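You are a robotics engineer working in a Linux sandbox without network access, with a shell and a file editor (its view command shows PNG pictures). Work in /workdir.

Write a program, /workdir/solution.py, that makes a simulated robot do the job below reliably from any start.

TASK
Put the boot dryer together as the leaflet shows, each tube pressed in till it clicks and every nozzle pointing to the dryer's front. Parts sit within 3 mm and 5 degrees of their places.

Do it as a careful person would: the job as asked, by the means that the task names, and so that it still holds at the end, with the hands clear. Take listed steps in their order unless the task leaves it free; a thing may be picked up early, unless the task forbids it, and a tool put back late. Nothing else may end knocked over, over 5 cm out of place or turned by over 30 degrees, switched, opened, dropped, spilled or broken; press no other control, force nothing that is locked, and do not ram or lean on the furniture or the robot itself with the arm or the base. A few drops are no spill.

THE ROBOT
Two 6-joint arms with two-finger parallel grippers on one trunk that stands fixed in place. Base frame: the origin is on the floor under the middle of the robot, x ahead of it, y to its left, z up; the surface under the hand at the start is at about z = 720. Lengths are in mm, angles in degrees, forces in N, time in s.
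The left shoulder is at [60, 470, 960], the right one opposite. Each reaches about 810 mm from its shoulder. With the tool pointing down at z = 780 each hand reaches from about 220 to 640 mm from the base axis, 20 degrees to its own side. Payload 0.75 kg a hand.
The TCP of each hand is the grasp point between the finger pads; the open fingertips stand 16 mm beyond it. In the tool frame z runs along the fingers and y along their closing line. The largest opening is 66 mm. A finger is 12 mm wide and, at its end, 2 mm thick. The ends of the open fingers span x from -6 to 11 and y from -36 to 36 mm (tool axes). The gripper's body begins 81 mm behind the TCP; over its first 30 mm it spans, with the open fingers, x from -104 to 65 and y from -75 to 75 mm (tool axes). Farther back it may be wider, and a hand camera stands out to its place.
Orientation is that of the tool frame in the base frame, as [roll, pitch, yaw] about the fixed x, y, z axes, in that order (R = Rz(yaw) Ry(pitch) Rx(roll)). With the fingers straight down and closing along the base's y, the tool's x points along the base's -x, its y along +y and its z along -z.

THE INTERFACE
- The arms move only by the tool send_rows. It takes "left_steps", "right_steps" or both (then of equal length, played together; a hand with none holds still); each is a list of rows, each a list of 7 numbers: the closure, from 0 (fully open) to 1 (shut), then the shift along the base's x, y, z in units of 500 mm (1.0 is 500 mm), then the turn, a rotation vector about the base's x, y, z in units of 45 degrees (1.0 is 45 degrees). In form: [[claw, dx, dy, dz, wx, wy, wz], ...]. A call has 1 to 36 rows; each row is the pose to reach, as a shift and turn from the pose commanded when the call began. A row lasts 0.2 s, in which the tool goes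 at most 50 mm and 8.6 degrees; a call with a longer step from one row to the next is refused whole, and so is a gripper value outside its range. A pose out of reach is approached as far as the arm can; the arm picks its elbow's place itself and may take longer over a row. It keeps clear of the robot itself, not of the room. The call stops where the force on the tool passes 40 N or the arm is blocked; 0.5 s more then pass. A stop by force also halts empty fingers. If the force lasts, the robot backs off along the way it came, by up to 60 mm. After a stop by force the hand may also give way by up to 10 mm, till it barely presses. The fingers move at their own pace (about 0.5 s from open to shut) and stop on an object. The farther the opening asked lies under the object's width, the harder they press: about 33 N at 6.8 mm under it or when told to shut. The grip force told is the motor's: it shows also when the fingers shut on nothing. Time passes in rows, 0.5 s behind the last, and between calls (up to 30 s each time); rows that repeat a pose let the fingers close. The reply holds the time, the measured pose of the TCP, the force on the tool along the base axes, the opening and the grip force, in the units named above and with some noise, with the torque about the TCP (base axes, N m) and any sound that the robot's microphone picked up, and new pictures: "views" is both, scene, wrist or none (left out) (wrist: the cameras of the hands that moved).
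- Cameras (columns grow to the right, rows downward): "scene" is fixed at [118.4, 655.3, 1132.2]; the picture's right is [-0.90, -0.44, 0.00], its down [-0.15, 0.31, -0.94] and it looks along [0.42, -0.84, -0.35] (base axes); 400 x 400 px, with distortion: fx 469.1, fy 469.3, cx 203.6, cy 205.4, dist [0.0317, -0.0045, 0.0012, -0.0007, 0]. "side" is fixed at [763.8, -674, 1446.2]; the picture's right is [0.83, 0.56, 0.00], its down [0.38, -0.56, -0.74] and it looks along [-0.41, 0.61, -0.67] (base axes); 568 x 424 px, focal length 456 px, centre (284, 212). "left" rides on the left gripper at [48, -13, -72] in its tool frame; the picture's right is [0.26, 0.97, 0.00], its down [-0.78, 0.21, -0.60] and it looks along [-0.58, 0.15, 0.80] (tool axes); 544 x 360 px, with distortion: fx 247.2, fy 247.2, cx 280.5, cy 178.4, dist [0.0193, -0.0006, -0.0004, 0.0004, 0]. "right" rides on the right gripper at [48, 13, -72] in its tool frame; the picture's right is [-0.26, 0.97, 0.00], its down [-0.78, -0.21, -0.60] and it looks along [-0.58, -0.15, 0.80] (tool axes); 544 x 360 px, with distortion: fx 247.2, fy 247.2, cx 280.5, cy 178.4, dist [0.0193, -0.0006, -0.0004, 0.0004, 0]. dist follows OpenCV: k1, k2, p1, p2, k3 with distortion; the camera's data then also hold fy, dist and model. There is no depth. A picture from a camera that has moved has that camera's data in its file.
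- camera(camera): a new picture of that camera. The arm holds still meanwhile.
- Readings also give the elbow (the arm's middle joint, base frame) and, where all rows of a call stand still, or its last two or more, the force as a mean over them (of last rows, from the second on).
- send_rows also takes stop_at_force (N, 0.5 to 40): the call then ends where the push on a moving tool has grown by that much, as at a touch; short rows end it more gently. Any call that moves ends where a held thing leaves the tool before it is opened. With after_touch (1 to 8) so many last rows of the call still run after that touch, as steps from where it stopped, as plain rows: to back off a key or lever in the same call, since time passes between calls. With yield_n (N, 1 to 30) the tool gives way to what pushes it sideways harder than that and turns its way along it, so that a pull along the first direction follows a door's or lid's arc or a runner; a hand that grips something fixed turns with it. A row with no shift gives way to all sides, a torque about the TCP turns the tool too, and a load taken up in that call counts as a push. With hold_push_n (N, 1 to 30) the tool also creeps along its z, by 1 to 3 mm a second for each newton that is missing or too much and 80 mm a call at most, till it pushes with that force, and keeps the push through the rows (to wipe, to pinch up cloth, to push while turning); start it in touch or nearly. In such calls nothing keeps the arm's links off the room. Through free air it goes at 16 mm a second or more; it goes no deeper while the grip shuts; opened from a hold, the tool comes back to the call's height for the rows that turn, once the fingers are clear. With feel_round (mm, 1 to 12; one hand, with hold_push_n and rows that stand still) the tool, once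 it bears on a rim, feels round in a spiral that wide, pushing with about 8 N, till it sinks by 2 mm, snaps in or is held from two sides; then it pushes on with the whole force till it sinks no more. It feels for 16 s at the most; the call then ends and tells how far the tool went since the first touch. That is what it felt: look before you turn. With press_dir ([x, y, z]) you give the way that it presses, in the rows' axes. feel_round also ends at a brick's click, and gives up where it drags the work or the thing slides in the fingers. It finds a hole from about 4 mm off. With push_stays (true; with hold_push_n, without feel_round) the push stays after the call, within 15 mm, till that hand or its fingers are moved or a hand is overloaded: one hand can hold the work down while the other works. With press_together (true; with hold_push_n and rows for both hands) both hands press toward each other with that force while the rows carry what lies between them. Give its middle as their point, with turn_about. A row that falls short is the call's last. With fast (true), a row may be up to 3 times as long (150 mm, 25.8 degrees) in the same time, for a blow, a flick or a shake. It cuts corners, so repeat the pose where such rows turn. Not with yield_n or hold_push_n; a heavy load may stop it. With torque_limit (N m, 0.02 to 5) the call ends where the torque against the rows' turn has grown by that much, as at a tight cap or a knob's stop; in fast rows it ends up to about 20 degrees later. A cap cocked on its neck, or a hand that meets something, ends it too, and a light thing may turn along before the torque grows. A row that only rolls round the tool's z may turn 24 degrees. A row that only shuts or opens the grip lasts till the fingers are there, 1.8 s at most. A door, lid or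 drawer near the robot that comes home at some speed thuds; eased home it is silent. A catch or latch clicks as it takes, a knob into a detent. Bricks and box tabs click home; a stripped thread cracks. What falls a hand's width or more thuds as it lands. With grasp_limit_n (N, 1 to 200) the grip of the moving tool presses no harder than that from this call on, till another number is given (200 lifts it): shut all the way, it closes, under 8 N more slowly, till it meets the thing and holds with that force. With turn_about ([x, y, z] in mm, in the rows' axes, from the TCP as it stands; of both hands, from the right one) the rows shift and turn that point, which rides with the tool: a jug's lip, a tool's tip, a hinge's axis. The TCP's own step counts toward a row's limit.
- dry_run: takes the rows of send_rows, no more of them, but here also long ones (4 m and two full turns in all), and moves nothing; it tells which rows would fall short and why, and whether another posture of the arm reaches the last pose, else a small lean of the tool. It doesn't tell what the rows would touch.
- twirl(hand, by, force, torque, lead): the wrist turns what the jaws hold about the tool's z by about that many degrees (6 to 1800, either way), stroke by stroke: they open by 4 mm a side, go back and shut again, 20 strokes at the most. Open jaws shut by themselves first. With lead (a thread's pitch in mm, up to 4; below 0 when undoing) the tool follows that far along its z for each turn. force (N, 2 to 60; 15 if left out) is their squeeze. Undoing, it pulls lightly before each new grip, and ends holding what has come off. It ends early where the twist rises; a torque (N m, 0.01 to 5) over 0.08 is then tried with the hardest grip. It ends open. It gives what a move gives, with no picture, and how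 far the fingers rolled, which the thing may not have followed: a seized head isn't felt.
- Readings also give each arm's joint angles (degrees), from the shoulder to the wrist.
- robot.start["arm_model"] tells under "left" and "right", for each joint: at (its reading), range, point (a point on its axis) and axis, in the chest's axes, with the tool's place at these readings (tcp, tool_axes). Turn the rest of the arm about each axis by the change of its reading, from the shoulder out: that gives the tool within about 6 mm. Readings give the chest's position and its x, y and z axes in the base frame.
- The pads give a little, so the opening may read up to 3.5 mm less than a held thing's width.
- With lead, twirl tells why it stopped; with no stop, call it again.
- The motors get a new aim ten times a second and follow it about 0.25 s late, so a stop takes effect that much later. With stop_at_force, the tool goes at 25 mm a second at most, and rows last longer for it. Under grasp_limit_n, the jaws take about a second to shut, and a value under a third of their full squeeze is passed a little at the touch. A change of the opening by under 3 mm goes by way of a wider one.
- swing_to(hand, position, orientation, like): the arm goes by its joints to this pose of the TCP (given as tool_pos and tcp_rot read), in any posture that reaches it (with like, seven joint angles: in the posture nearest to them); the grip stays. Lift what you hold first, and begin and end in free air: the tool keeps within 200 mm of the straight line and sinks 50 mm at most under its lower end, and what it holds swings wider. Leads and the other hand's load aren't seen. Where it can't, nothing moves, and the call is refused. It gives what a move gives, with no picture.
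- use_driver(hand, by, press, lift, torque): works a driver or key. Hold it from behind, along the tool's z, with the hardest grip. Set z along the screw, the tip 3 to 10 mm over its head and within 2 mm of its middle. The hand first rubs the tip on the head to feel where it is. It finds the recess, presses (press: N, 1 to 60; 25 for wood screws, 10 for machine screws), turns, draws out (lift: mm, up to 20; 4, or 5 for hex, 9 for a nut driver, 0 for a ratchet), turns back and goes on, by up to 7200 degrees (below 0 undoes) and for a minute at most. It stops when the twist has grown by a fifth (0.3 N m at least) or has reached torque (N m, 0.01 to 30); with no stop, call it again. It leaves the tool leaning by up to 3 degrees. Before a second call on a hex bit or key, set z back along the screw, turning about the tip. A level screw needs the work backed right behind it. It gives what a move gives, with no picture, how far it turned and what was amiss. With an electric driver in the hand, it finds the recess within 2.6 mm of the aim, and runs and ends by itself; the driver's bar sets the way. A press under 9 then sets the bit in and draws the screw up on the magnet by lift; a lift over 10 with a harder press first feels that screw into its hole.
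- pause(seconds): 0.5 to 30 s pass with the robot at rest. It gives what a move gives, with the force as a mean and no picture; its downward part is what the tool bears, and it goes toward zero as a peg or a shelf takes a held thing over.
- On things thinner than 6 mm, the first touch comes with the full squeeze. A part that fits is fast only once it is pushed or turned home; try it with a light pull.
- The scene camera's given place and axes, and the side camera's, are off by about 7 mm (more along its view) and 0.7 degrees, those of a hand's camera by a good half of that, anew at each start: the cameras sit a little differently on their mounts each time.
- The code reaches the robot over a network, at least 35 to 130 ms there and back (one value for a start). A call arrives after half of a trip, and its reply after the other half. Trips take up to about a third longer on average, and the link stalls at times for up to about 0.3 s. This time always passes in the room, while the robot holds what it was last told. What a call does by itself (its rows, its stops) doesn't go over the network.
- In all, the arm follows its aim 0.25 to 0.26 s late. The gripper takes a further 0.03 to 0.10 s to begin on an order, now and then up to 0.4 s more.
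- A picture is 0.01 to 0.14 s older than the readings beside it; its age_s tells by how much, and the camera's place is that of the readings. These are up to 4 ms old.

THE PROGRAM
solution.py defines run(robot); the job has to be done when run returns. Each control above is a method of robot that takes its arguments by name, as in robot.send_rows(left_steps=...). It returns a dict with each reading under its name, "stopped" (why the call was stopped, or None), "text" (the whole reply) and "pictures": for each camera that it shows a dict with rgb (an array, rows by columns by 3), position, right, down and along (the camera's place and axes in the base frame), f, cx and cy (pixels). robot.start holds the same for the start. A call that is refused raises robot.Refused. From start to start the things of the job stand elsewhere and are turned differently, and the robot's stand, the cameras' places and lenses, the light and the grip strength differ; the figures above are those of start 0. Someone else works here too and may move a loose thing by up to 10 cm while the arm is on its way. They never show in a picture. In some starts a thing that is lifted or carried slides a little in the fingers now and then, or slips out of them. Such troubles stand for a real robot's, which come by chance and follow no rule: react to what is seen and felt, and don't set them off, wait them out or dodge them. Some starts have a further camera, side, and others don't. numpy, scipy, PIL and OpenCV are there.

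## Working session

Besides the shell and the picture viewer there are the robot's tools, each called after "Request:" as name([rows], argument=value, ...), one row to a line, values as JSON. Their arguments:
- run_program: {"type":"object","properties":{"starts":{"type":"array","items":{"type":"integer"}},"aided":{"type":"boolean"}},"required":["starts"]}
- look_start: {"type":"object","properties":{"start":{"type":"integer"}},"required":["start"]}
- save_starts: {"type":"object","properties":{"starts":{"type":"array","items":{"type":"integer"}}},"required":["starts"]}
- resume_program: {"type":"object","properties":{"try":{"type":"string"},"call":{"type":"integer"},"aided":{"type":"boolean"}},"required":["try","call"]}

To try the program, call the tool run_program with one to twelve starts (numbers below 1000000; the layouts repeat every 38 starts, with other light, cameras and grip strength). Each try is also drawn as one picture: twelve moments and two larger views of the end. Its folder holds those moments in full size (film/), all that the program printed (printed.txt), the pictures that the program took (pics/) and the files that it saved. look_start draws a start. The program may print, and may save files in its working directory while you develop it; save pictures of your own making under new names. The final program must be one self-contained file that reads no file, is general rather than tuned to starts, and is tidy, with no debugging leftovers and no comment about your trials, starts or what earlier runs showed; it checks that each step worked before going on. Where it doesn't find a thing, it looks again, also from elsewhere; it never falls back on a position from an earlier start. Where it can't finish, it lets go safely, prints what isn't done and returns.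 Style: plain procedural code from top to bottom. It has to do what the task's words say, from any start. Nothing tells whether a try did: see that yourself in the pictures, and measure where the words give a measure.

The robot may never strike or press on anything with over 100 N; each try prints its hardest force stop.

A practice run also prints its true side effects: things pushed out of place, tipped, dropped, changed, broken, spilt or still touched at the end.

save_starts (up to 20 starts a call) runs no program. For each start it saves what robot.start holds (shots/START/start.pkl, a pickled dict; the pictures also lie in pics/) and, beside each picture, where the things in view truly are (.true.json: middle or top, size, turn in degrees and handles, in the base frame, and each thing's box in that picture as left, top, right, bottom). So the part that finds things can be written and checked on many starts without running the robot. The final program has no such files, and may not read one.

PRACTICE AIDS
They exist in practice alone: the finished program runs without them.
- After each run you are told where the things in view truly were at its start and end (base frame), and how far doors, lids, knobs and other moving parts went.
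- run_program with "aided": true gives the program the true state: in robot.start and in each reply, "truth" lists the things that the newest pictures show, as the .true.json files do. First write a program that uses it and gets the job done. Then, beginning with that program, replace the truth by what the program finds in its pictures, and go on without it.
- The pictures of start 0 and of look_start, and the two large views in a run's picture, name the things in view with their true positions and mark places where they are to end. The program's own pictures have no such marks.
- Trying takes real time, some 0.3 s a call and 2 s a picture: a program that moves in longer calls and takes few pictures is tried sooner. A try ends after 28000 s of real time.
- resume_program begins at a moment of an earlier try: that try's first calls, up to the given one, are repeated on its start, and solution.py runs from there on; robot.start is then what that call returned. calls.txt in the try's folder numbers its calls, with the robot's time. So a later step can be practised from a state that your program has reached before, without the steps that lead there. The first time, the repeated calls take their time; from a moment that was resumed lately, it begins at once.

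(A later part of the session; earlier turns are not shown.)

Request:
run_program(starts=[84,85,86,88,89,90,91,95,96,97,101,104])

```text
start 84: the program ran to its end; ended at 1216 s after 699 calls; force stops 0; side effects: none; picture: runs/019_start84/film.png
truly, at the start (base frame, mm): orange nozzle middle [461.0, -305.0, 781.0], turned -55.0 degrees; orange nozzle middle [352.0, -415.0, 781.0], turned -30.0 degrees; teal nozzle middle [470.0, -394.0, 774.0], turned -140.0 degrees; teal nozzle middle [353.0, -292.0, 774.0], turned -115.0 degrees; long dryer tube middle [475.0, 240.0, 809.0], turned -90.0 degrees; long dryer tube middle [360.0, 135.0, 809.0], turned -90.0 degrees; short dryer tube middle [475.0, 135.0, 777.0], turned -90.0 degrees; short dryer tube middle [360.0, 240.0, 777.0], turned -90.0 degrees; boot dryer base middle [420.0, -80.0, 769.0], turned -90.0 degrees; leaflet middle [680.0, -150.0, 853.0], turned -94.0 degrees; boot dryer work board middle [390.0, -80.0, 735.0], turned -90.0 degrees
truly, at the end (base frame, mm): orange nozzle middle [448.0, -154.0, 978.0], turned -88.0 degrees; orange nozzle middle [447.0, -3.0, 978.0], turned -91.0 degrees; teal nozzle middle [374.0, -34.0, 905.0], turned -88.0 degrees; teal nozzle middle [375.0, -124.0, 905.0], turned -90.0 degrees; long dryer tube middle [464.0, -4.0, 869.0], turned 0.0 degrees; long dryer tube middle [465.0, -154.0, 869.0], turned -38.0 degrees; short dryer tube middle [382.0, -34.0, 836.0], turned -96.0 degrees; short dryer tube middle [382.0, -124.0, 836.0], turned -158.0 degrees

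start 85: the program ran to its end; ended at 633 s after 380 calls; force stops 0; side effects: none; picture: runs/019_start85/film.png
truly, at the start (base frame, mm): orange nozzle middle [461.0, -255.0, 781.0], turned -55.0 degrees; orange nozzle middle [352.0, -365.0, 781.0], turned -30.0 degrees; teal nozzle middle [470.0, -344.0, 774.0], turned -140.0 degrees; teal nozzle middle [353.0, -242.0, 774.0], turned -115.0 degrees; long dryer tube middle [475.0, 290.0, 809.0], turned -90.0 degrees; long dryer tube middle [360.0, 185.0, 809.0], turned -90.0 degrees; short dryer tube middle [475.0, 185.0, 777.0], turned -90.0 degrees; short dryer tube middle [360.0, 290.0, 777.0], turned -90.0 degrees; boot dryer base middle [420.0, -30.0, 769.0], turned -90.0 degrees; boot dryer work board middle [390.0, -30.0, 735.0], turned -90.0 degrees; leaflet middle [696.0, -99.0, 853.0], turned -94.0 degrees
truly, at the end (base frame, mm): orange nozzle middle [446.0, -106.0, 978.0], turned -88.0 degrees; orange nozzle middle [445.0, 45.0, 978.0], turned -88.0 degrees; teal nozzle middle [373.0, -75.0, 905.0], turned -90.0 degrees; teal nozzle middle [373.0, 15.0, 905.0], turned -90.0 degrees; long dryer tube middle [462.0, -105.0, 869.0], turned -61.0 degrees; long dryer tube middle [463.0, 45.0, 869.0], turned -93.0 degrees; short dryer tube middle [381.0, 15.0, 836.0], turned -42.0 degrees; short dryer tube middle [380.0, -75.0, 836.0], turned 13.0 degrees

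start 86: the program ran to its end; ended at 1013 s after 559 calls; force stops 0; side effects: none; picture: runs/019_start86/film.png
truly, at the start (base frame, mm): orange nozzle middle [511.0, -205.0, 781.0], turned -55.0 degrees; orange nozzle middle [402.0, -315.0, 781.0], turned -30.0 degrees; teal nozzle middle [520.0, -294.0, 774.0], turned -140.0 degrees; teal nozzle middle [403.0, -192.0, 774.0], turned -115.0 degrees; long dryer tube middle [525.0, 340.0, 809.0], turned -90.0 degrees; long dryer tube middle [410.0, 235.0, 809.0], turned -90.0 degrees; short dryer tube middle [525.0, 235.0, 777.0], turned -90.0 degrees; short dryer tube middle [410.0, 340.0, 777.0], turned -90.0 degrees; boot dryer base middle [470.0, 20.0, 769.0], turned -90.0 degrees; boot dryer work board middle [440.0, 20.0, 735.0], turned -90.0 degrees
truly, at the end (base frame, mm): orange nozzle middle [496.0, -53.0, 978.0], turned -91.0 degrees; orange nozzle middle [496.0, 96.0, 978.0], turned -89.0 degrees; teal nozzle middle [423.0, -24.0, 905.0], turned -89.0 degrees; teal nozzle middle [423.0, 66.0, 905.0], turned -90.0 degrees; long dryer tube middle [513.0, -54.0, 869.0], turned -82.0 degrees; long dryer tube middle [513.0, 96.0, 869.0], turned -84.0 degrees; short dryer tube middle [431.0, 66.0, 836.0], turned -32.0 degrees; short dryer tube middle [431.0, -24.0, 836.0], turned 4.0 degrees

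start 88: the program ran to its end; ended at 837 s after 539 calls; force stops 0; side effects: none; picture: runs/019_start88/film.png
truly, at the start (base frame, mm): orange nozzle middle [461.0, -255.0, 781.0], turned -55.0 degrees; orange nozzle middle [352.0, -365.0, 781.0], turned -30.0 degrees; teal nozzle middle [470.0, -344.0, 774.0], turned -140.0 degrees; teal nozzle middle [353.0, -242.0, 774.0], turned -115.0 degrees; long dryer tube middle [475.0, 290.0, 809.0], turned -90.0 degrees; long dryer tube middle [360.0, 185.0, 809.0], turned -90.0 degrees; short dryer tube middle [475.0, 185.0, 777.0], turned -90.0 degrees; short dryer tube middle [360.0, 290.0, 777.0], turned -90.0 degrees; boot dryer base middle [420.0, -30.0, 769.0], turned -90.0 degrees; boot dryer work board middle [390.0, -30.0, 735.0], turned -90.0 degrees; leaflet middle [698.0, 50.0, 853.0], turned -100.0 degrees
truly, at the end (base frame, mm): orange nozzle middle [446.0, -104.0, 978.0], turned -89.0 degrees; orange nozzle middle [446.0, 46.0, 978.0], turned -90.0 degrees; teal nozzle middle [373.0, -74.0, 905.0], turned -90.0 degrees; teal nozzle middle [373.0, 16.0, 905.0], turned -89.0 degrees; long dryer tube middle [463.0, -104.0, 869.0], turned -60.0 degrees; long dryer tube middle [463.0, 46.0, 869.0], turned -90.0 degrees; short dryer tube middle [381.0, 16.0, 836.0], turned -30.0 degrees; short dryer tube middle [381.0, -74.0, 836.0], turned -176.0 degrees

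start 89: the program ran to its end; ended at 667 s after 358 calls; force stops 0; side effects: none; picture: runs/019_start89/film.png
truly, at the start (base frame, mm): orange nozzle middle [461.0, -205.0, 781.0], turned -55.0 degrees; orange nozzle middle [352.0, -315.0, 781.0], turned -30.0 degrees; teal nozzle middle [470.0, -294.0, 774.0], turned -140.0 degrees; teal nozzle middle [353.0, -192.0, 774.0], turned -115.0 degrees; long dryer tube middle [475.0, 340.0, 809.0], turned -90.0 degrees; long dryer tube middle [360.0, 235.0, 809.0], turned -90.0 degrees; short dryer tube middle [475.0, 235.0, 777.0], turned -90.0 degrees; short dryer tube middle [360.0, 340.0, 777.0], turned -90.0 degrees; boot dryer base middle [420.0, 20.0, 769.0], turned -90.0 degrees; boot dryer work board middle [390.0, 20.0, 735.0], turned -90.0 degrees
truly, at the end (base frame, mm): orange nozzle middle [445.0, -55.0, 978.0], turned -91.0 degrees; orange nozzle middle [446.0, 95.0, 978.0], turned -89.0 degrees; teal nozzle middle [373.0, -25.0, 905.0], turned -90.0 degrees; teal nozzle middle [372.0, 65.0, 905.0], turned -90.0 degrees; long dryer tube middle [462.0, -55.0, 869.0], turned -73.0 degrees; long dryer tube middle [462.0, 95.0, 869.0], turned 107.0 degrees; short dryer tube middle [380.0, -25.0, 836.0], turned 4.0 degrees; short dryer tube middle [380.0, 65.0, 836.0], turned 51.0 degrees

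start 90: the program ran to its end; ended at 789 s after 439 calls; force stops 0; side effects: none; picture: runs/019_start90/film.png
truly, at the start (base frame, mm): orange nozzle middle [461.0, -155.0, 781.0], turned -55.0 degrees; orange nozzle middle [352.0, -265.0, 781.0], turned -30.0 degrees; teal nozzle middle [470.0, -244.0, 774.0], turned -140.0 degrees; teal nozzle middle [353.0, -142.0, 774.0], turned -115.0 degrees; long dryer tube middle [475.0, 390.0, 809.0], turned -90.0 degrees; long dryer tube middle [360.0, 285.0, 809.0], turned -90.0 degrees; short dryer tube middle [475.0, 285.0, 777.0], turned -90.0 degrees; short dryer tube middle [360.0, 390.0, 777.0], turned -90.0 degrees; boot dryer base middle [420.0, 70.0, 769.0], turned -90.0 degrees; boot dryer work board middle [390.0, 70.0, 735.0], turned -90.0 degrees; leaflet middle [691.0, 97.0, 853.0], turned -85.0 degrees
truly, at the end (base frame, mm): orange nozzle middle [446.0, -5.0, 978.0], turned -88.0 degrees; orange nozzle middle [446.0, 145.0, 978.0], turned -89.0 degrees; teal nozzle middle [373.0, 115.0, 905.0], turned -91.0 degrees; teal nozzle middle [372.0, 25.0, 905.0], turned -90.0 degrees; long dryer tube middle [462.0, -5.0, 869.0], turned -77.0 degrees; long dryer tube middle [462.0, 145.0, 869.0], turned 98.0 degrees; short dryer tube middle [380.0, 25.0, 836.0], turned 5.0 degrees; short dryer tube middle [380.0, 115.0, 836.0], turned -168.0 degrees

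start 91: the program ran to its end; ended at 706 s after 416 calls; force stops 0; side effects: none; picture: runs/019_start91/film.png
truly, at the start (base frame, mm): orange nozzle middle [511.0, -205.0, 781.0], turned -55.0 degrees; orange nozzle middle [402.0, -315.0, 781.0], turned -30.0 degrees; teal nozzle middle [520.0, -294.0, 774.0], turned -140.0 degrees; teal nozzle middle [403.0, -192.0, 774.0], turned -115.0 degrees; long dryer tube middle [525.0, 340.0, 809.0], turned -90.0 degrees; long dryer tube middle [410.0, 235.0, 809.0], turned -90.0 degrees; short dryer tube middle [525.0, 235.0, 777.0], turned -90.0 degrees; short dryer tube middle [410.0, 340.0, 777.0], turned -90.0 degrees; boot dryer base middle [470.0, 20.0, 769.0], turned -90.0 degrees; boot dryer work board middle [440.0, 20.0, 735.0], turned -90.0 degrees
truly, at the end (base frame, mm): orange nozzle middle [496.0, -54.0, 978.0], turned -92.0 degrees; orange nozzle middle [496.0, 96.0, 978.0], turned -90.0 degrees; teal nozzle middle [423.0, -24.0, 905.0], turned -89.0 degrees; teal nozzle middle [423.0, 66.0, 905.0], turned -90.0 degrees; long dryer tube middle [512.0, -54.0, 869.0], turned -81.0 degrees; long dryer tube middle [513.0, 96.0, 869.0], turned -89.0 degrees; short dryer tube middle [431.0, 66.0, 836.0], turned -36.0 degrees; short dryer tube middle [430.0, -24.0, 836.0], turned 13.0 degrees

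start 95: the program ran to its end; ended at 767 s after 437 calls; force stops 0; side effects: none; picture: runs/019_start95/film.png
truly, at the start (base frame, mm): orange nozzle middle [461.0, -155.0, 781.0], turned -55.0 degrees; orange nozzle middle [352.0, -265.0, 781.0], turned -30.0 degrees; teal nozzle middle [470.0, -244.0, 774.0], turned -140.0 degrees; teal nozzle middle [353.0, -142.0, 774.0], turned -115.0 degrees; long dryer tube middle [475.0, 390.0, 809.0], turned -90.0 degrees; long dryer tube middle [360.0, 285.0, 809.0], turned -90.0 degrees; short dryer tube middle [475.0, 285.0, 777.0], turned -90.0 degrees; short dryer tube middle [360.0, 390.0, 777.0], turned -90.0 degrees; boot dryer base middle [420.0, 70.0, 769.0], turned -90.0 degrees; boot dryer work board middle [390.0, 70.0, 735.0], turned -90.0 degrees; leaflet middle [698.0, 92.0, 853.0], turned -100.0 degrees
truly, at the end (base frame, mm): orange nozzle middle [446.0, -4.0, 978.0], turned -91.0 degrees; orange nozzle middle [446.0, 145.0, 978.0], turned -89.0 degrees; teal nozzle middle [373.0, 25.0, 905.0], turned -90.0 degrees; teal nozzle middle [372.0, 116.0, 905.0], turned -91.0 degrees; long dryer tube middle [462.0, -5.0, 869.0], turned -76.0 degrees; long dryer tube middle [462.0, 145.0, 869.0], turned 88.0 degrees; short dryer tube middle [380.0, 25.0, 836.0], turned 1.0 degrees; short dryer tube middle [380.0, 115.0, 836.0], turned 14.0 degrees

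start 96: the program ran to its end; ended at 684 s after 430 calls; force stops 0; side effects: none; picture: runs/019_start96/film.png
truly, at the start (base frame, mm): orange nozzle middle [461.0, -304.0, 781.0], turned -55.0 degrees; orange nozzle middle [352.0, -414.0, 781.0], turned -30.0 degrees; teal nozzle middle [470.0, -394.0, 774.0], turned -140.0 degrees; teal nozzle middle [353.0, -292.0, 774.0], turned -115.0 degrees; long dryer tube middle [475.0, 240.0, 809.0], turned -90.0 degrees; long dryer tube middle [360.0, 135.0, 809.0], turned -90.0 degrees; short dryer tube middle [475.0, 135.0, 777.0], turned -90.0 degrees; short dryer tube middle [360.0, 240.0, 777.0], turned -90.0 degrees; boot dryer base middle [420.0, -80.0, 769.0], turned -90.0 degrees; boot dryer work board middle [390.0, -80.0, 735.0], turned -90.0 degrees; leaflet middle [695.0, -38.0, 853.0], turned -100.0 degrees
truly, at the end (base frame, mm): orange nozzle middle [446.0, -155.0, 978.0], turned -88.0 degrees; orange nozzle middle [446.0, -5.0, 978.0], turned -90.0 degrees; teal nozzle middle [373.0, -34.0, 905.0], turned -89.0 degrees; teal nozzle middle [373.0, -125.0, 905.0], turned -89.0 degrees; long dryer tube middle [463.0, -5.0, 869.0], turned 3.0 degrees; long dryer tube middle [463.0, -155.0, 869.0], turned -53.0 degrees; short dryer tube middle [381.0, -35.0, 836.0], turned -104.0 degrees; short dryer tube middle [381.0, -125.0, 836.0], turned -161.0 degrees

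start 97: the program ran to its end; ended at 797 s after 468 calls; force stops 0; side effects: none; picture: runs/019_start97/film.png
truly, at the start (base frame, mm): orange nozzle middle [411.0, -155.0, 781.0], turned -55.0 degrees; orange nozzle middle [302.0, -265.0, 781.0], turned -30.0 degrees; teal nozzle middle [420.0, -244.0, 774.0], turned -140.0 degrees; teal nozzle middle [303.0, -142.0, 774.0], turned -115.0 degrees; long dryer tube middle [425.0, 390.0, 809.0], turned -90.0 degrees; long dryer tube middle [310.0, 285.0, 809.0], turned -90.0 degrees; short dryer tube middle [425.0, 285.0, 777.0], turned -90.0 degrees; short dryer tube middle [310.0, 390.0, 777.0], turned -90.0 degrees; boot dryer base middle [370.0, 70.0, 769.0], turned -90.0 degrees; boot dryer work board middle [340.0, 70.0, 735.0], turned -90.0 degrees; leaflet middle [650.0, 65.0, 853.0], turned -100.0 degrees
truly, at the end (base frame, mm): orange nozzle middle [396.0, -5.0, 978.0], turned -90.0 degrees; orange nozzle middle [396.0, 146.0, 978.0], turned -90.0 degrees; teal nozzle middle [323.0, 115.0, 905.0], turned -91.0 degrees; teal nozzle middle [323.0, 26.0, 905.0], turned -91.0 degrees; long dryer tube middle [412.0, -5.0, 869.0], turned -92.0 degrees; long dryer tube middle [412.0, 145.0, 869.0], turned -79.0 degrees; short dryer tube middle [330.0, 25.0, 836.0], turned 22.0 degrees; short dryer tube middle [330.0, 115.0, 836.0], turned 42.0 degrees; yellow duster middle [485.0, -498.0, 740.0]

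start 101: the program ran to its end; ended at 703 s after 398 calls; force stops 0; side effects: none; picture: runs/019_start101/film.png
truly, at the start (base frame, mm): orange nozzle middle [511.0, -355.0, 781.0], turned -55.0 degrees; orange nozzle middle [402.0, -465.0, 781.0], turned -30.0 degrees; teal nozzle middle [520.0, -444.0, 774.0], turned -140.0 degrees; teal nozzle middle [403.0, -342.0, 774.0], turned -115.0 degrees; long dryer tube middle [525.0, 190.0, 809.0], turned -90.0 degrees; long dryer tube middle [410.0, 85.0, 809.0], turned -90.0 degrees; short dryer tube middle [525.0, 85.0, 777.0], turned -90.0 degrees; short dryer tube middle [410.0, 190.0, 777.0], turned -90.0 degrees; boot dryer base middle [470.0, -130.0, 769.0], turned -90.0 degrees; boot dryer work board middle [440.0, -130.0, 735.0], turned -90.0 degrees; leaflet middle [736.0, -207.0, 853.0], turned -84.0 degrees
truly, at the end (base frame, mm): orange nozzle middle [496.0, -205.0, 978.0], turned -90.0 degrees; orange nozzle middle [496.0, -55.0, 978.0], turned -91.0 degrees; teal nozzle middle [423.0, -85.0, 905.0], turned -89.0 degrees; teal nozzle middle [423.0, -175.0, 905.0], turned -90.0 degrees; long dryer tube middle [513.0, -55.0, 869.0], turned -20.0 degrees; long dryer tube middle [512.0, -205.0, 869.0], turned -50.0 degrees; short dryer tube middle [431.0, -85.0, 836.0], turned -110.0 degrees; short dryer tube middle [430.0, -175.0, 836.0], turned -20.0 degrees

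start 104: the program ran to its end; ended at 1927 s after 1222 calls; force stops 0; side effects: none; picture: runs/019_start104/film.png
truly, at the start (base frame, mm): orange nozzle middle [561.0, -255.0, 781.0], turned -55.0 degrees; orange nozzle middle [452.0, -365.0, 781.0], turned -30.0 degrees; teal nozzle middle [570.0, -344.0, 774.0], turned -140.0 degrees; teal nozzle middle [453.0, -242.0, 774.0], turned -115.0 degrees; long dryer tube middle [575.0, 290.0, 809.0], turned -90.0 degrees; long dryer tube middle [460.0, 185.0, 809.0], turned -90.0 degrees; short dryer tube middle [575.0, 185.0, 777.0], turned -90.0 degrees; short dryer tube middle [460.0, 290.0, 777.0], turned -90.0 degrees; boot dryer base middle [520.0, -30.0, 769.0], turned -90.0 degrees; boot dryer work board middle [490.0, -30.0, 735.0], turned -90.0 degrees
truly, at the end (base frame, mm): orange nozzle middle [543.0, -104.0, 978.0], turned -90.0 degrees; orange nozzle middle [544.0, 46.0, 978.0], turned -90.0 degrees; teal nozzle middle [470.0, -73.0, 905.0], turned -90.0 degrees; teal nozzle middle [471.0, 16.0, 905.0], turned -90.0 degrees; long dryer tube middle [561.0, 46.0, 869.0], turned -78.0 degrees; long dryer tube middle [560.0, -104.0, 869.0], turned -162.0 degrees; short dryer tube middle [479.0, 16.0, 836.0], turned -26.0 degrees; short dryer tube middle [478.0, -74.0, 836.0], turned -149.0 degrees
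```

```bash
cd /workdir; for d in runs/019_*; do echo "$d: $(cat $d/printed.txt | head -3)"; done; ls runs/019_start104; head -30 runs/019_start104/calls.txt | cut -c1-200; ls runs/019_start104/pics | wc -l; du -sh runs; df -h . | tail -1
```

```text
runs/019_start101: 
runs/019_start104: 
runs/019_start84: 
runs/019_start85: 
runs/019_start86: 
runs/019_start88: 
runs/019_start89: 
runs/019_start90: 
runs/019_start91: 
runs/019_start95: 
runs/019_start96: 
runs/019_start97: 
calls.txt
film
film.png
pics
printed.txt
solution.py
1 15.1 s send_rows
2 19.0 s send_rows
3 19.9 s send_rows
4 20.0 s camera
5 25.7 s send_rows
6 26.6 s send_rows
7 26.7 s camera
8 34.8 s send_rows
9 38.2 s send_rows
10 39.1 s send_rows
11 39.2 s camera
12 45.0 s send_rows
13 45.9 s send_rows
14 46.0 s camera
15 72.9 s send_rows
16 79.2 s send_rows
17 79.2 s camera
18 81.0 s send_rows
19 81.1 s camera
20 82.9 s send_rows
21 83.0 s camera
22 85.0 s send_rows
23 85.1 s camera
24 87.0 s send_rows
25 87.1 s camera
26 90.2 s send_rows
27 90.3 s camera
28 103.6 s send_rows
29 109.4 s send_rows
30 109.5 s camera
494
3.4G	runs
/dev/vda        252G  5.2G   76G   7% /
```

View /workdir/runs/019_start104/film.png

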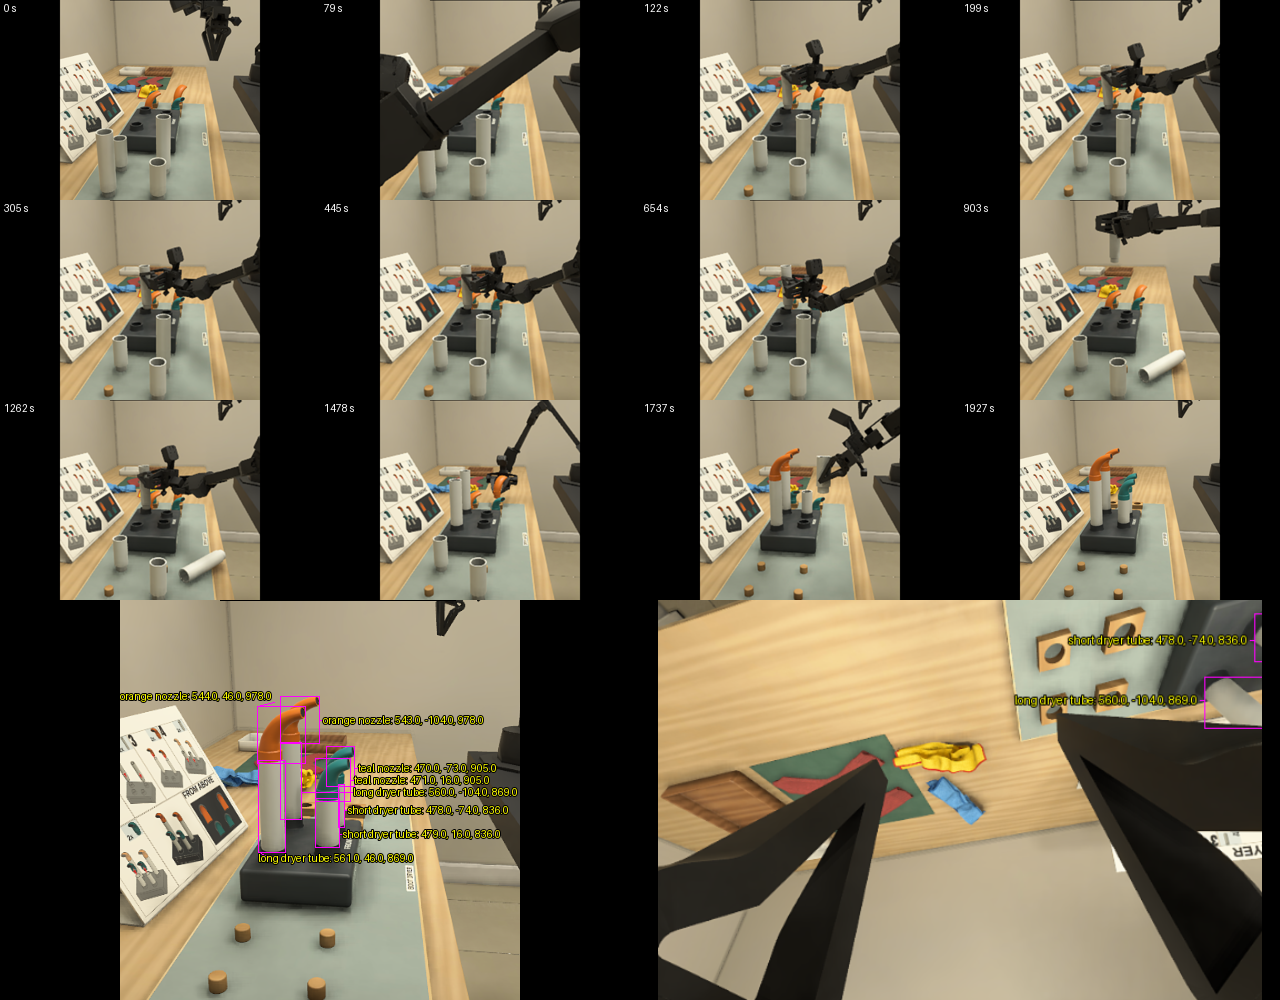

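```bash
cd /workdir; ls runs/019_start104/pics | grep png | head -60 | tr '\n' ' '; cat > tools/pics.py <<'EOF'
import sys,cv2,glob,numpy as np
run=sys.argv[1];fs=sorted(glob.glob(f'runs/{run}/pics/*.png'),key=lambda f:int(f.split('/')[-1].split('_')[0]))
ims=[]
for n in sys.argv[2:]:
    f=min(fs,key=lambda f:abs(int(f.split('/')[-1].split('_')[0])-int(n)));im=cv2.resize(cv2.imread(f),(544,360))
    cv2.putText(im,f.split('/')[-1],(5,350),0,.6,(0,255,0),2);ims.append(im)
while len(ims)%3: ims.append(ims[0]*0)
cv2.imwrite('v/o.jpg',np.vstack([np.hstack(ims[i:i+3]) for i in range(0,len(ims),3)]),[1,92])
EOF
python tools/pics.py 019_start104 9 10 11 12 13 14 15 16 17
```

```text
000_left.png 000_right.png 000_scene.png 000_side.png 005_left.png 009_left.png 014_right.png 018_right.png 023_left.png 025_left.png 027_left.png 030_left.png 032_left.png 035_left.png 040_left.png 042_left.png 044_left.png 048_left.png 060_left.png 062_left.png 070_left.png 072_left.png 084_left.png 093_left.png 1004_right.png 1007_right.png 1009_right.png 1011_right.png 1013_right.png 1016_right.png 1018_right.png 1020_right.png 1023_right.png 1025_right.png 1027_right.png 1030_right.png 1051_right.png 1054_right.png 1056_right.png 1058_right.png 1060_right.png 1062_right.png 1064_right.png 1066_right.png 1068_right.png 106_left.png 1070_right.png 1072_right.png 1075_right.png 1096_right.png 1099_right.png 1102_left.png 1104_left.png 1106_left.png 1108_left.png 1110_left.png 1112_left.png 1114_left.png 1116_left.png 1118_left.png 
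```

View /workdir/v/o.jpg

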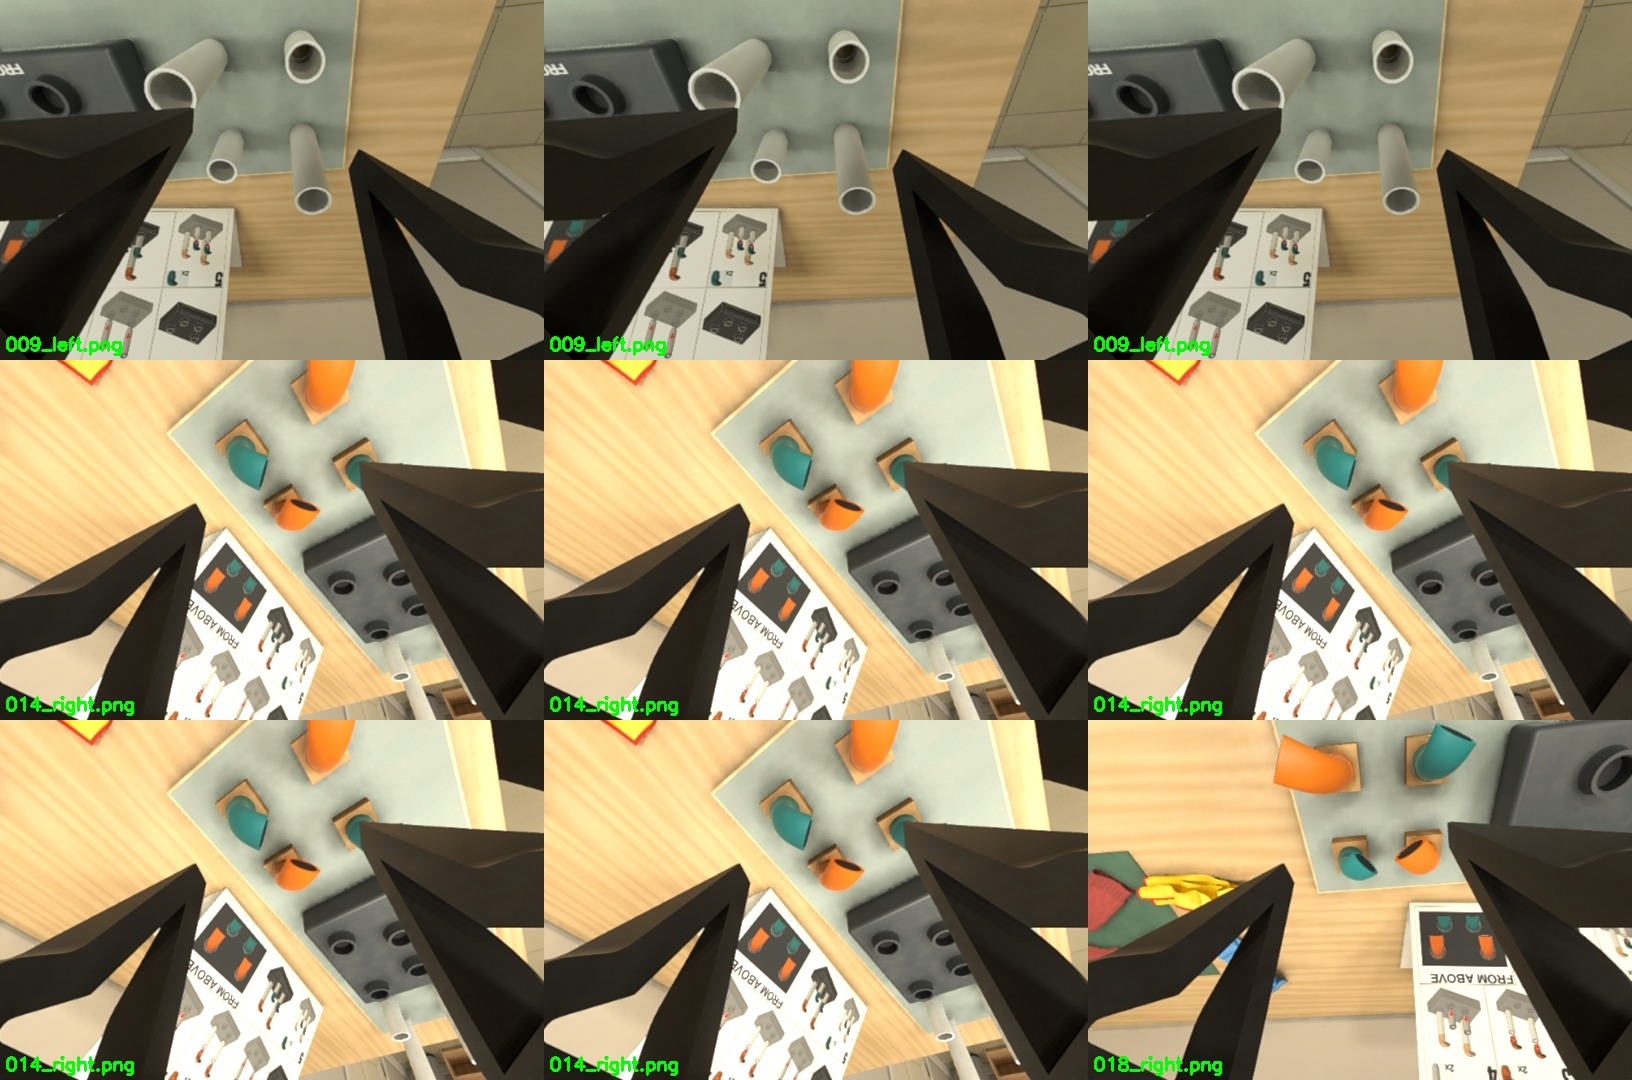

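```bash
cd /workdir; ls runs/019_start104/pics | grep png | sort -n | tr '\n' ' ' | cut -c1-1500; python tools/pics.py 019_start104 32 35 40 42 44 48 60 62 70 72 84 93
```

```text
000_left.png 000_right.png 000_scene.png 000_side.png 005_left.png 009_left.png 014_right.png 018_right.png 023_left.png 025_left.png 027_left.png 030_left.png 032_left.png 035_left.png 040_left.png 042_left.png 044_left.png 048_left.png 060_left.png 062_left.png 070_left.png 072_left.png 084_left.png 093_left.png 106_left.png 114_left.png 130_left.png 138_left.png 140_left.png 142_left.png 146_left.png 148_left.png 151_left.png 165_left.png 167_left.png 175_left.png 178_left.png 187_left.png 193_left.png 206_left.png 215_left.png 230_left.png 240_left.png 242_left.png 244_left.png 247_left.png 249_left.png 253_left.png 265_left.png 267_left.png 277_left.png 279_left.png 287_left.png 296_left.png 307_left.png 314_left.png 329_left.png 339_left.png 341_left.png 343_left.png 346_left.png 348_left.png 351_left.png 364_left.png 366_left.png 374_left.png 376_left.png 384_left.png 392_left.png 402_left.png 411_left.png 424_left.png 431_left.png 433_left.png 435_left.png 437_left.png 470_left.png 473_left.png 475_left.png 477_left.png 479_left.png 481_left.png 483_left.png 485_left.png 487_left.png 489_left.png 492_left.png 503_left.png 505_left.png 514_left.png 516_left.png 525_left.png 532_left.png 549_left.png 556_left.png 570_left.png 577_left.png 579_left.png 581_left.png 585_left.png 587_left.png 589_left.png 592_left.png 603_left.png 605_left.png 615_left.png 617_left.png 626_left.png 633_left.png 647_left.png 656_left.png 670_left.png 676_left.png 678_left.png 680_left.png 6
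```

View /workdir/v/o.jpg

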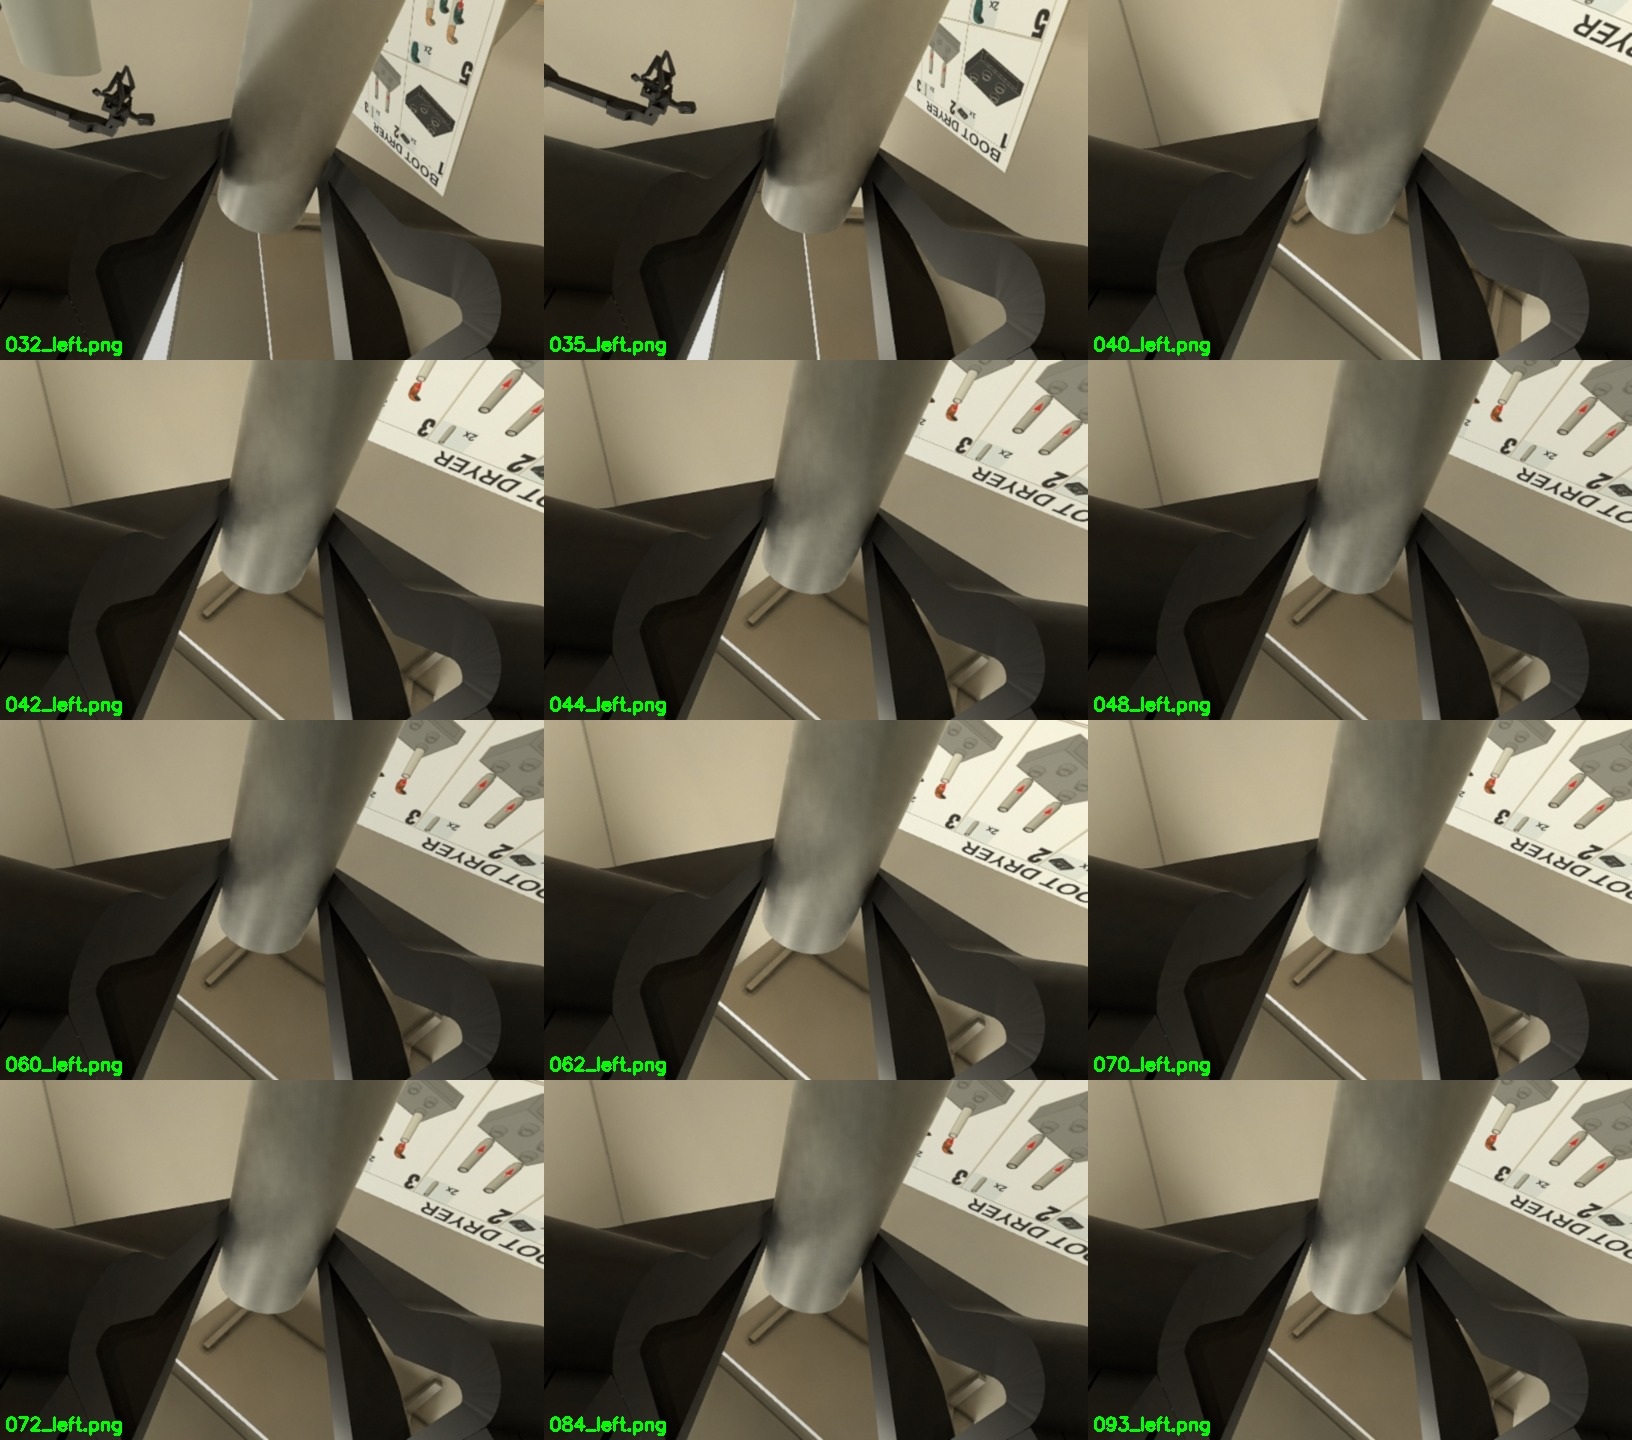

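```bash
cd /workdir; grep camera runs/019_start104/calls.txt | awk '$2>660 && $2<1000 {printf "%s:%s ",$1,$2}'; echo; ls runs/019_start104/pics | grep png | sort -n | tr '\n' ' ' | cut -c1480-2600; python tools/pics.py 019_start104 433 437 470 473 475 477 479 481 483 485 489 492
```

```text
397:661.4 399:663.8 401:685.9 433:718.8 435:728.9 437:730.9 439:733.8 441:735.5 443:737.2 445:740.4 447:748.4 449:750.3 451:752.1 454:754.5 465:764.7 467:766.5 475:773.9 477:775.6 486:783.9 493:807.0 509:822.6 516:845.7 529:858.1 536:881.0 538:884.2 540:886.6 543:904.0 545:906.2 547:908.2 550:910.6 561:921.0 563:922.8 573:932.0 575:933.8 584:942.1 590:964.3 604:977.7 
ft.png 680_left.png 683_left.png 685_left.png 687_left.png 691_left.png 704_left.png 706_left.png 713_left.png 715_left.png 725_left.png 734_left.png 746_left.png 754_left.png 769_left.png 779_left.png 781_left.png 783_left.png 786_left.png 788_left.png 791_left.png 804_left.png 806_left.png 815_left.png 817_left.png 826_left.png 832_left.png 843_left.png 848_left.png 865_left.png 872_left.png 874_left.png 876_left.png 879_left.png 881_left.png 884_left.png 903_left.png 905_left.png 907_left.png 909_left.png 911_left.png 913_left.png 915_left.png 917_left.png 920_left.png 922_left.png 925_left.png 938_left.png 940_left.png 956_left.png 960_right.png 962_right.png 964_right.png 966_right.png 968_right.png 971_right.png 974_right.png 976_right.png 978_right.png 981_right.png 1004_right.png 1007_right.png 1009_right.png 1011_right.png 1013_right.png 1016_right.png 1018_right.png 1020_right.png 1023_right.png 1025_right.png 1027_right.png 1030_right.png 1051_right.png 1054_right.png 1056_right.png 1058_right.png 1060_right.png 1062_right.png 1064_right.png 1066_right.png 1068_right.png 1070_right.png 1072_ri
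```

View /workdir/v/o.jpg

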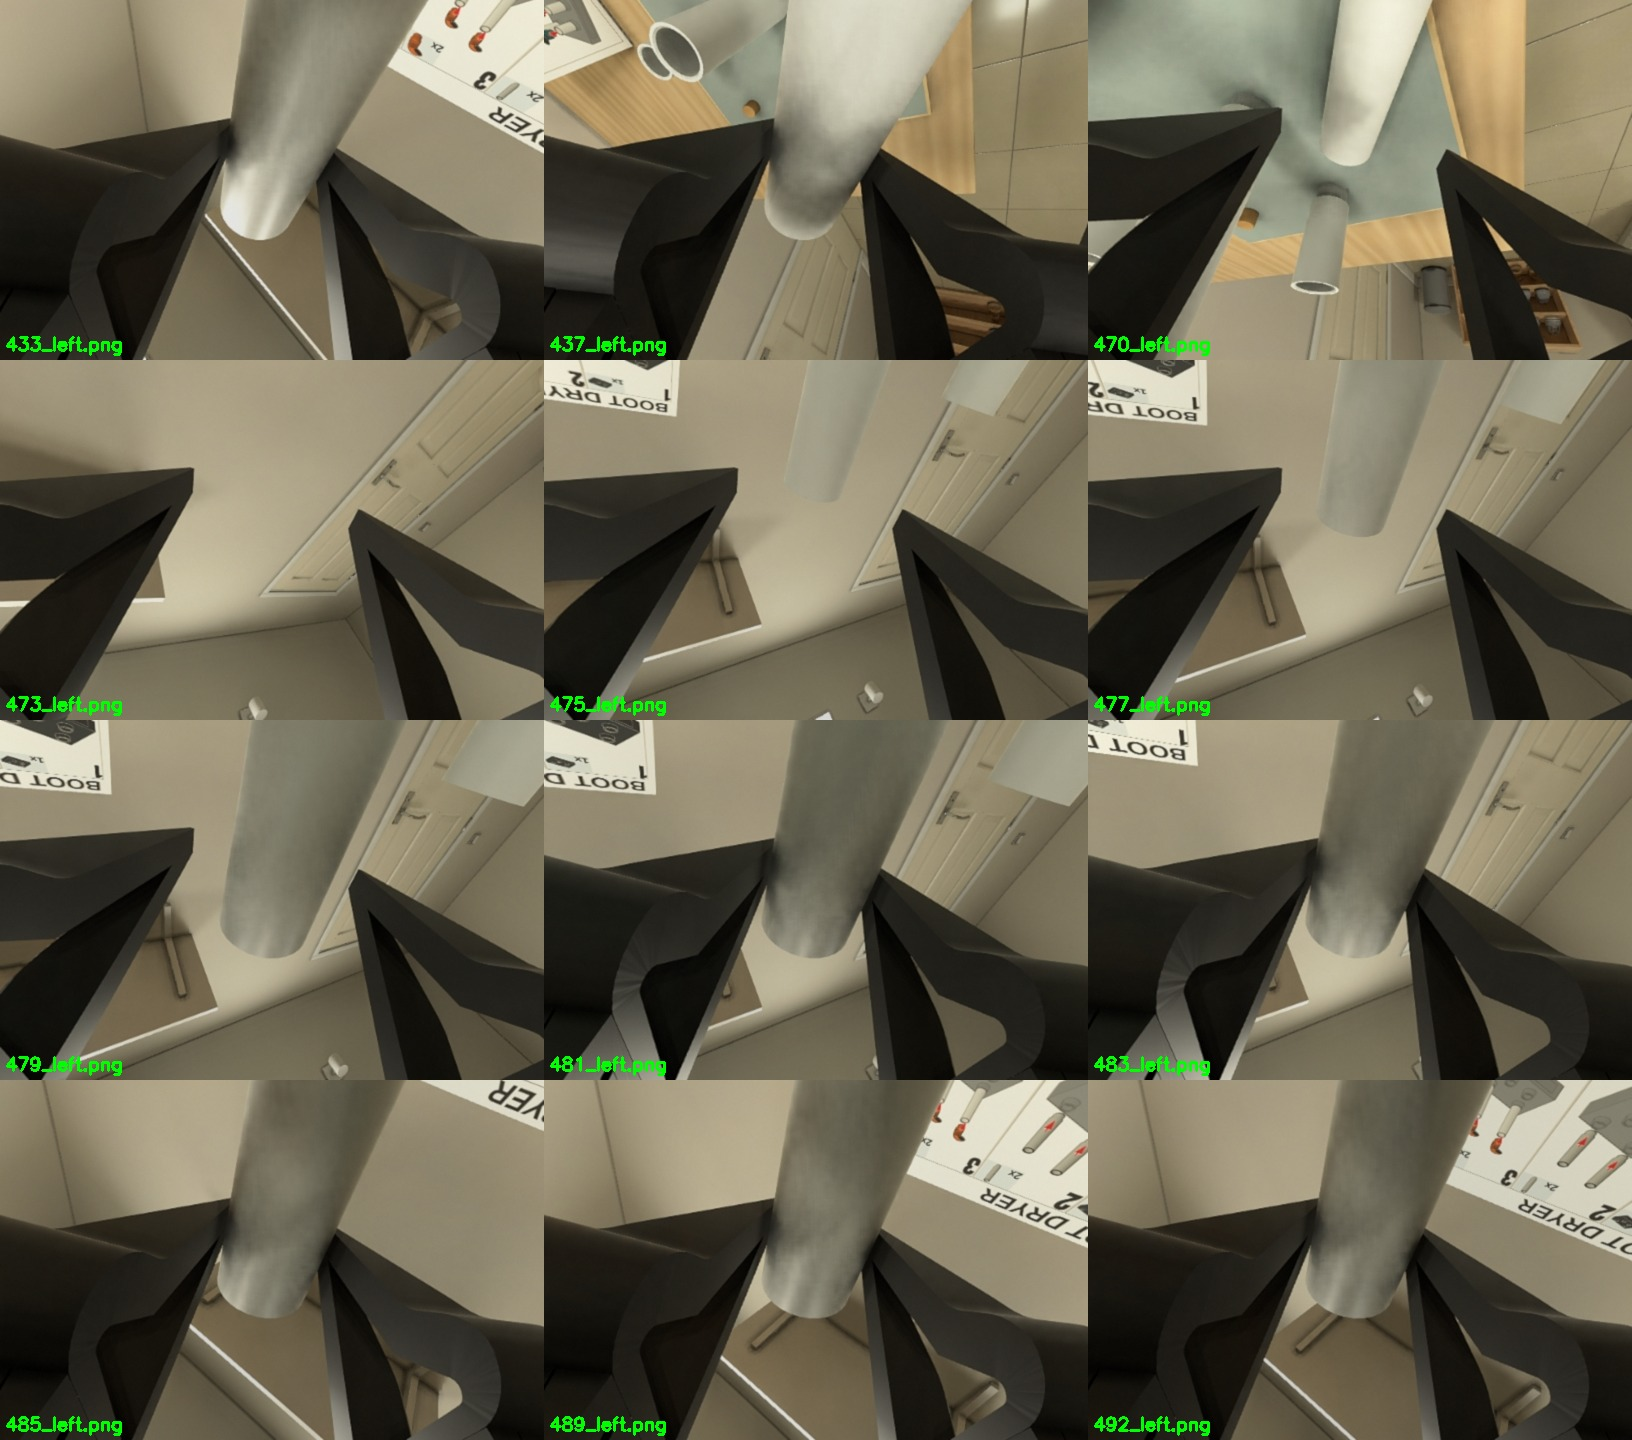

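```bash
cd /workdir; python - <<'EOF'
import cv2,numpy as np
ims=[cv2.imread(f'/workdir/runs/019_start{s}/film.png')[:600] for s in (84,86,88)]
cv2.imwrite('/workdir/v/o2.jpg',np.vstack(ims),[1,92])
EOF
for s in 84 86 88; do echo $s; ls runs/019_start$s/pics | grep png | sort -n | sed 's/.png//; s/_left/l/; s/_right/r/' | tr '\n' ' '; echo; done
```

```text
84
000l 000r 000_scene 000_side 005l 009l 014r 018r 021r 023r 026r 028r 031r 033r 036r 038r 040r 044r 065r 069l 072l 074l 076l 078l 081l 085l 087l 089l 093l 109l 114r 116r 120r 122r 124r 126r 129r 131r 134r 138r 141r 144r 146r 149r 151r 154r 158r 186r 192l 195l 198l 201l 203l 205l 207l 209l 211l 213l 216l 219l 242l 245l 248r 251r 253r 255r 257r 259r 261r 263r 265r 268r 289r 292r 295r 297r 299r 301r 303r 312r 314r 327r 330l 332l 334l 336l 338l 341l 343l 345l 347l 350l 368l 370l 372l 375l 377l 379l 381l 383l 385l 387l 390l 410l 414r 416r 419r 421r 423r 425r 427r 429r 431r 434r 455r 458r 460r 462r 464r 466r 468r 470r 473r 475r 477r 480r 500r 503r 506r 508r 511r 513r 523r 526r 529r 531r 534r 536r 546r 550r 553r 555r 557r 559r 569r 572r 575r 577r 580r 586r 596r 599r 602r 604r 607r 609r 619r 622r 626r 628r 630r 634r 644r 646r 658r 663l 667r 669r 671r 673r 675r 677r 686r 688r 701r 704r 706r 708r 710r 719r 721r 723r 736r 741l 744r 746r 
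86
000l 000r 000_scene 000_side 005l 009l 014r 018r 023l 025l 028l 030l 032l 035l 038l 040l 042l 046l 066l 069l 071l 073l 077l 079l 081l 084l 086l 088l 091l 110l 114r 116r 119r 121r 123r 125r 129r 131r 133r 136r 149r 164r 167r 170r 172r 174r 176r 178r 180r 183r 185r 187r 190r 208r 211r 214r 217r 220r 223r 225r 233r 236r 238r 254r 258l 260l 262l 264l 266l 268l 271l 273l 275l 278l 290l 302l 304l 308l 310l 314l 317l 319l 321l 324l 326l 329l 345l 349r 351r 353r 355r 357r 359r 361r 363r 365r 369r 389r 392r 395r 397r 399r 401r 403r 405r 407r 409r 411r 414r 430r 445r 448r 453l 456l 459l 462l 467r 470r 472r 474r 476r 479r 481r 491r 494r 499l 502l 506r 509r 511r 513r 516r 524r 527r 532l 535l 539r 541r 544r 546r 548r 559r 562r 567l 570l 573r 575r 578r 581r 583r 592r 595r 600l 603l 
88
000l 000r 000_scene 000_side 005l 009l 014r 018r 023l 025l 028l 030l 032l 035l 038l 040l 042l 046l 068l 072l 074l 076l 079l 081l 083l 086l 088l 090l 093l 113l 117r 119r 122r 124r 126r 128r 132r 134r 136r 139r 159r 162r 164r 167r 170r 172r 174r 176r 179r 181r 183r 186r 206r 209r 212r 214r 217r 220r 222r 229r 232r 244r 248l 250l 252l 254l 256l 258l 261l 263l 265l 268l 287l 289l 291l 293l 296l 298l 300l 302l 304l 306l 309l 327l 331r 333r 335r 337r 339r 341r 343r 346r 348r 351r 369r 372r 375r 377r 379r 381r 383r 385r 387r 389r 391r 394r 416r 419r 422r 424r 427r 429r 439r 442r 445r 447r 450r 453r 463r 466r 469r 471r 473r 476r 487r 489r 501r 504r 506r 510r 512r 522r 524r 536r 539r 542r 545r 548r 558r 560r 572r 577l 581r 
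```

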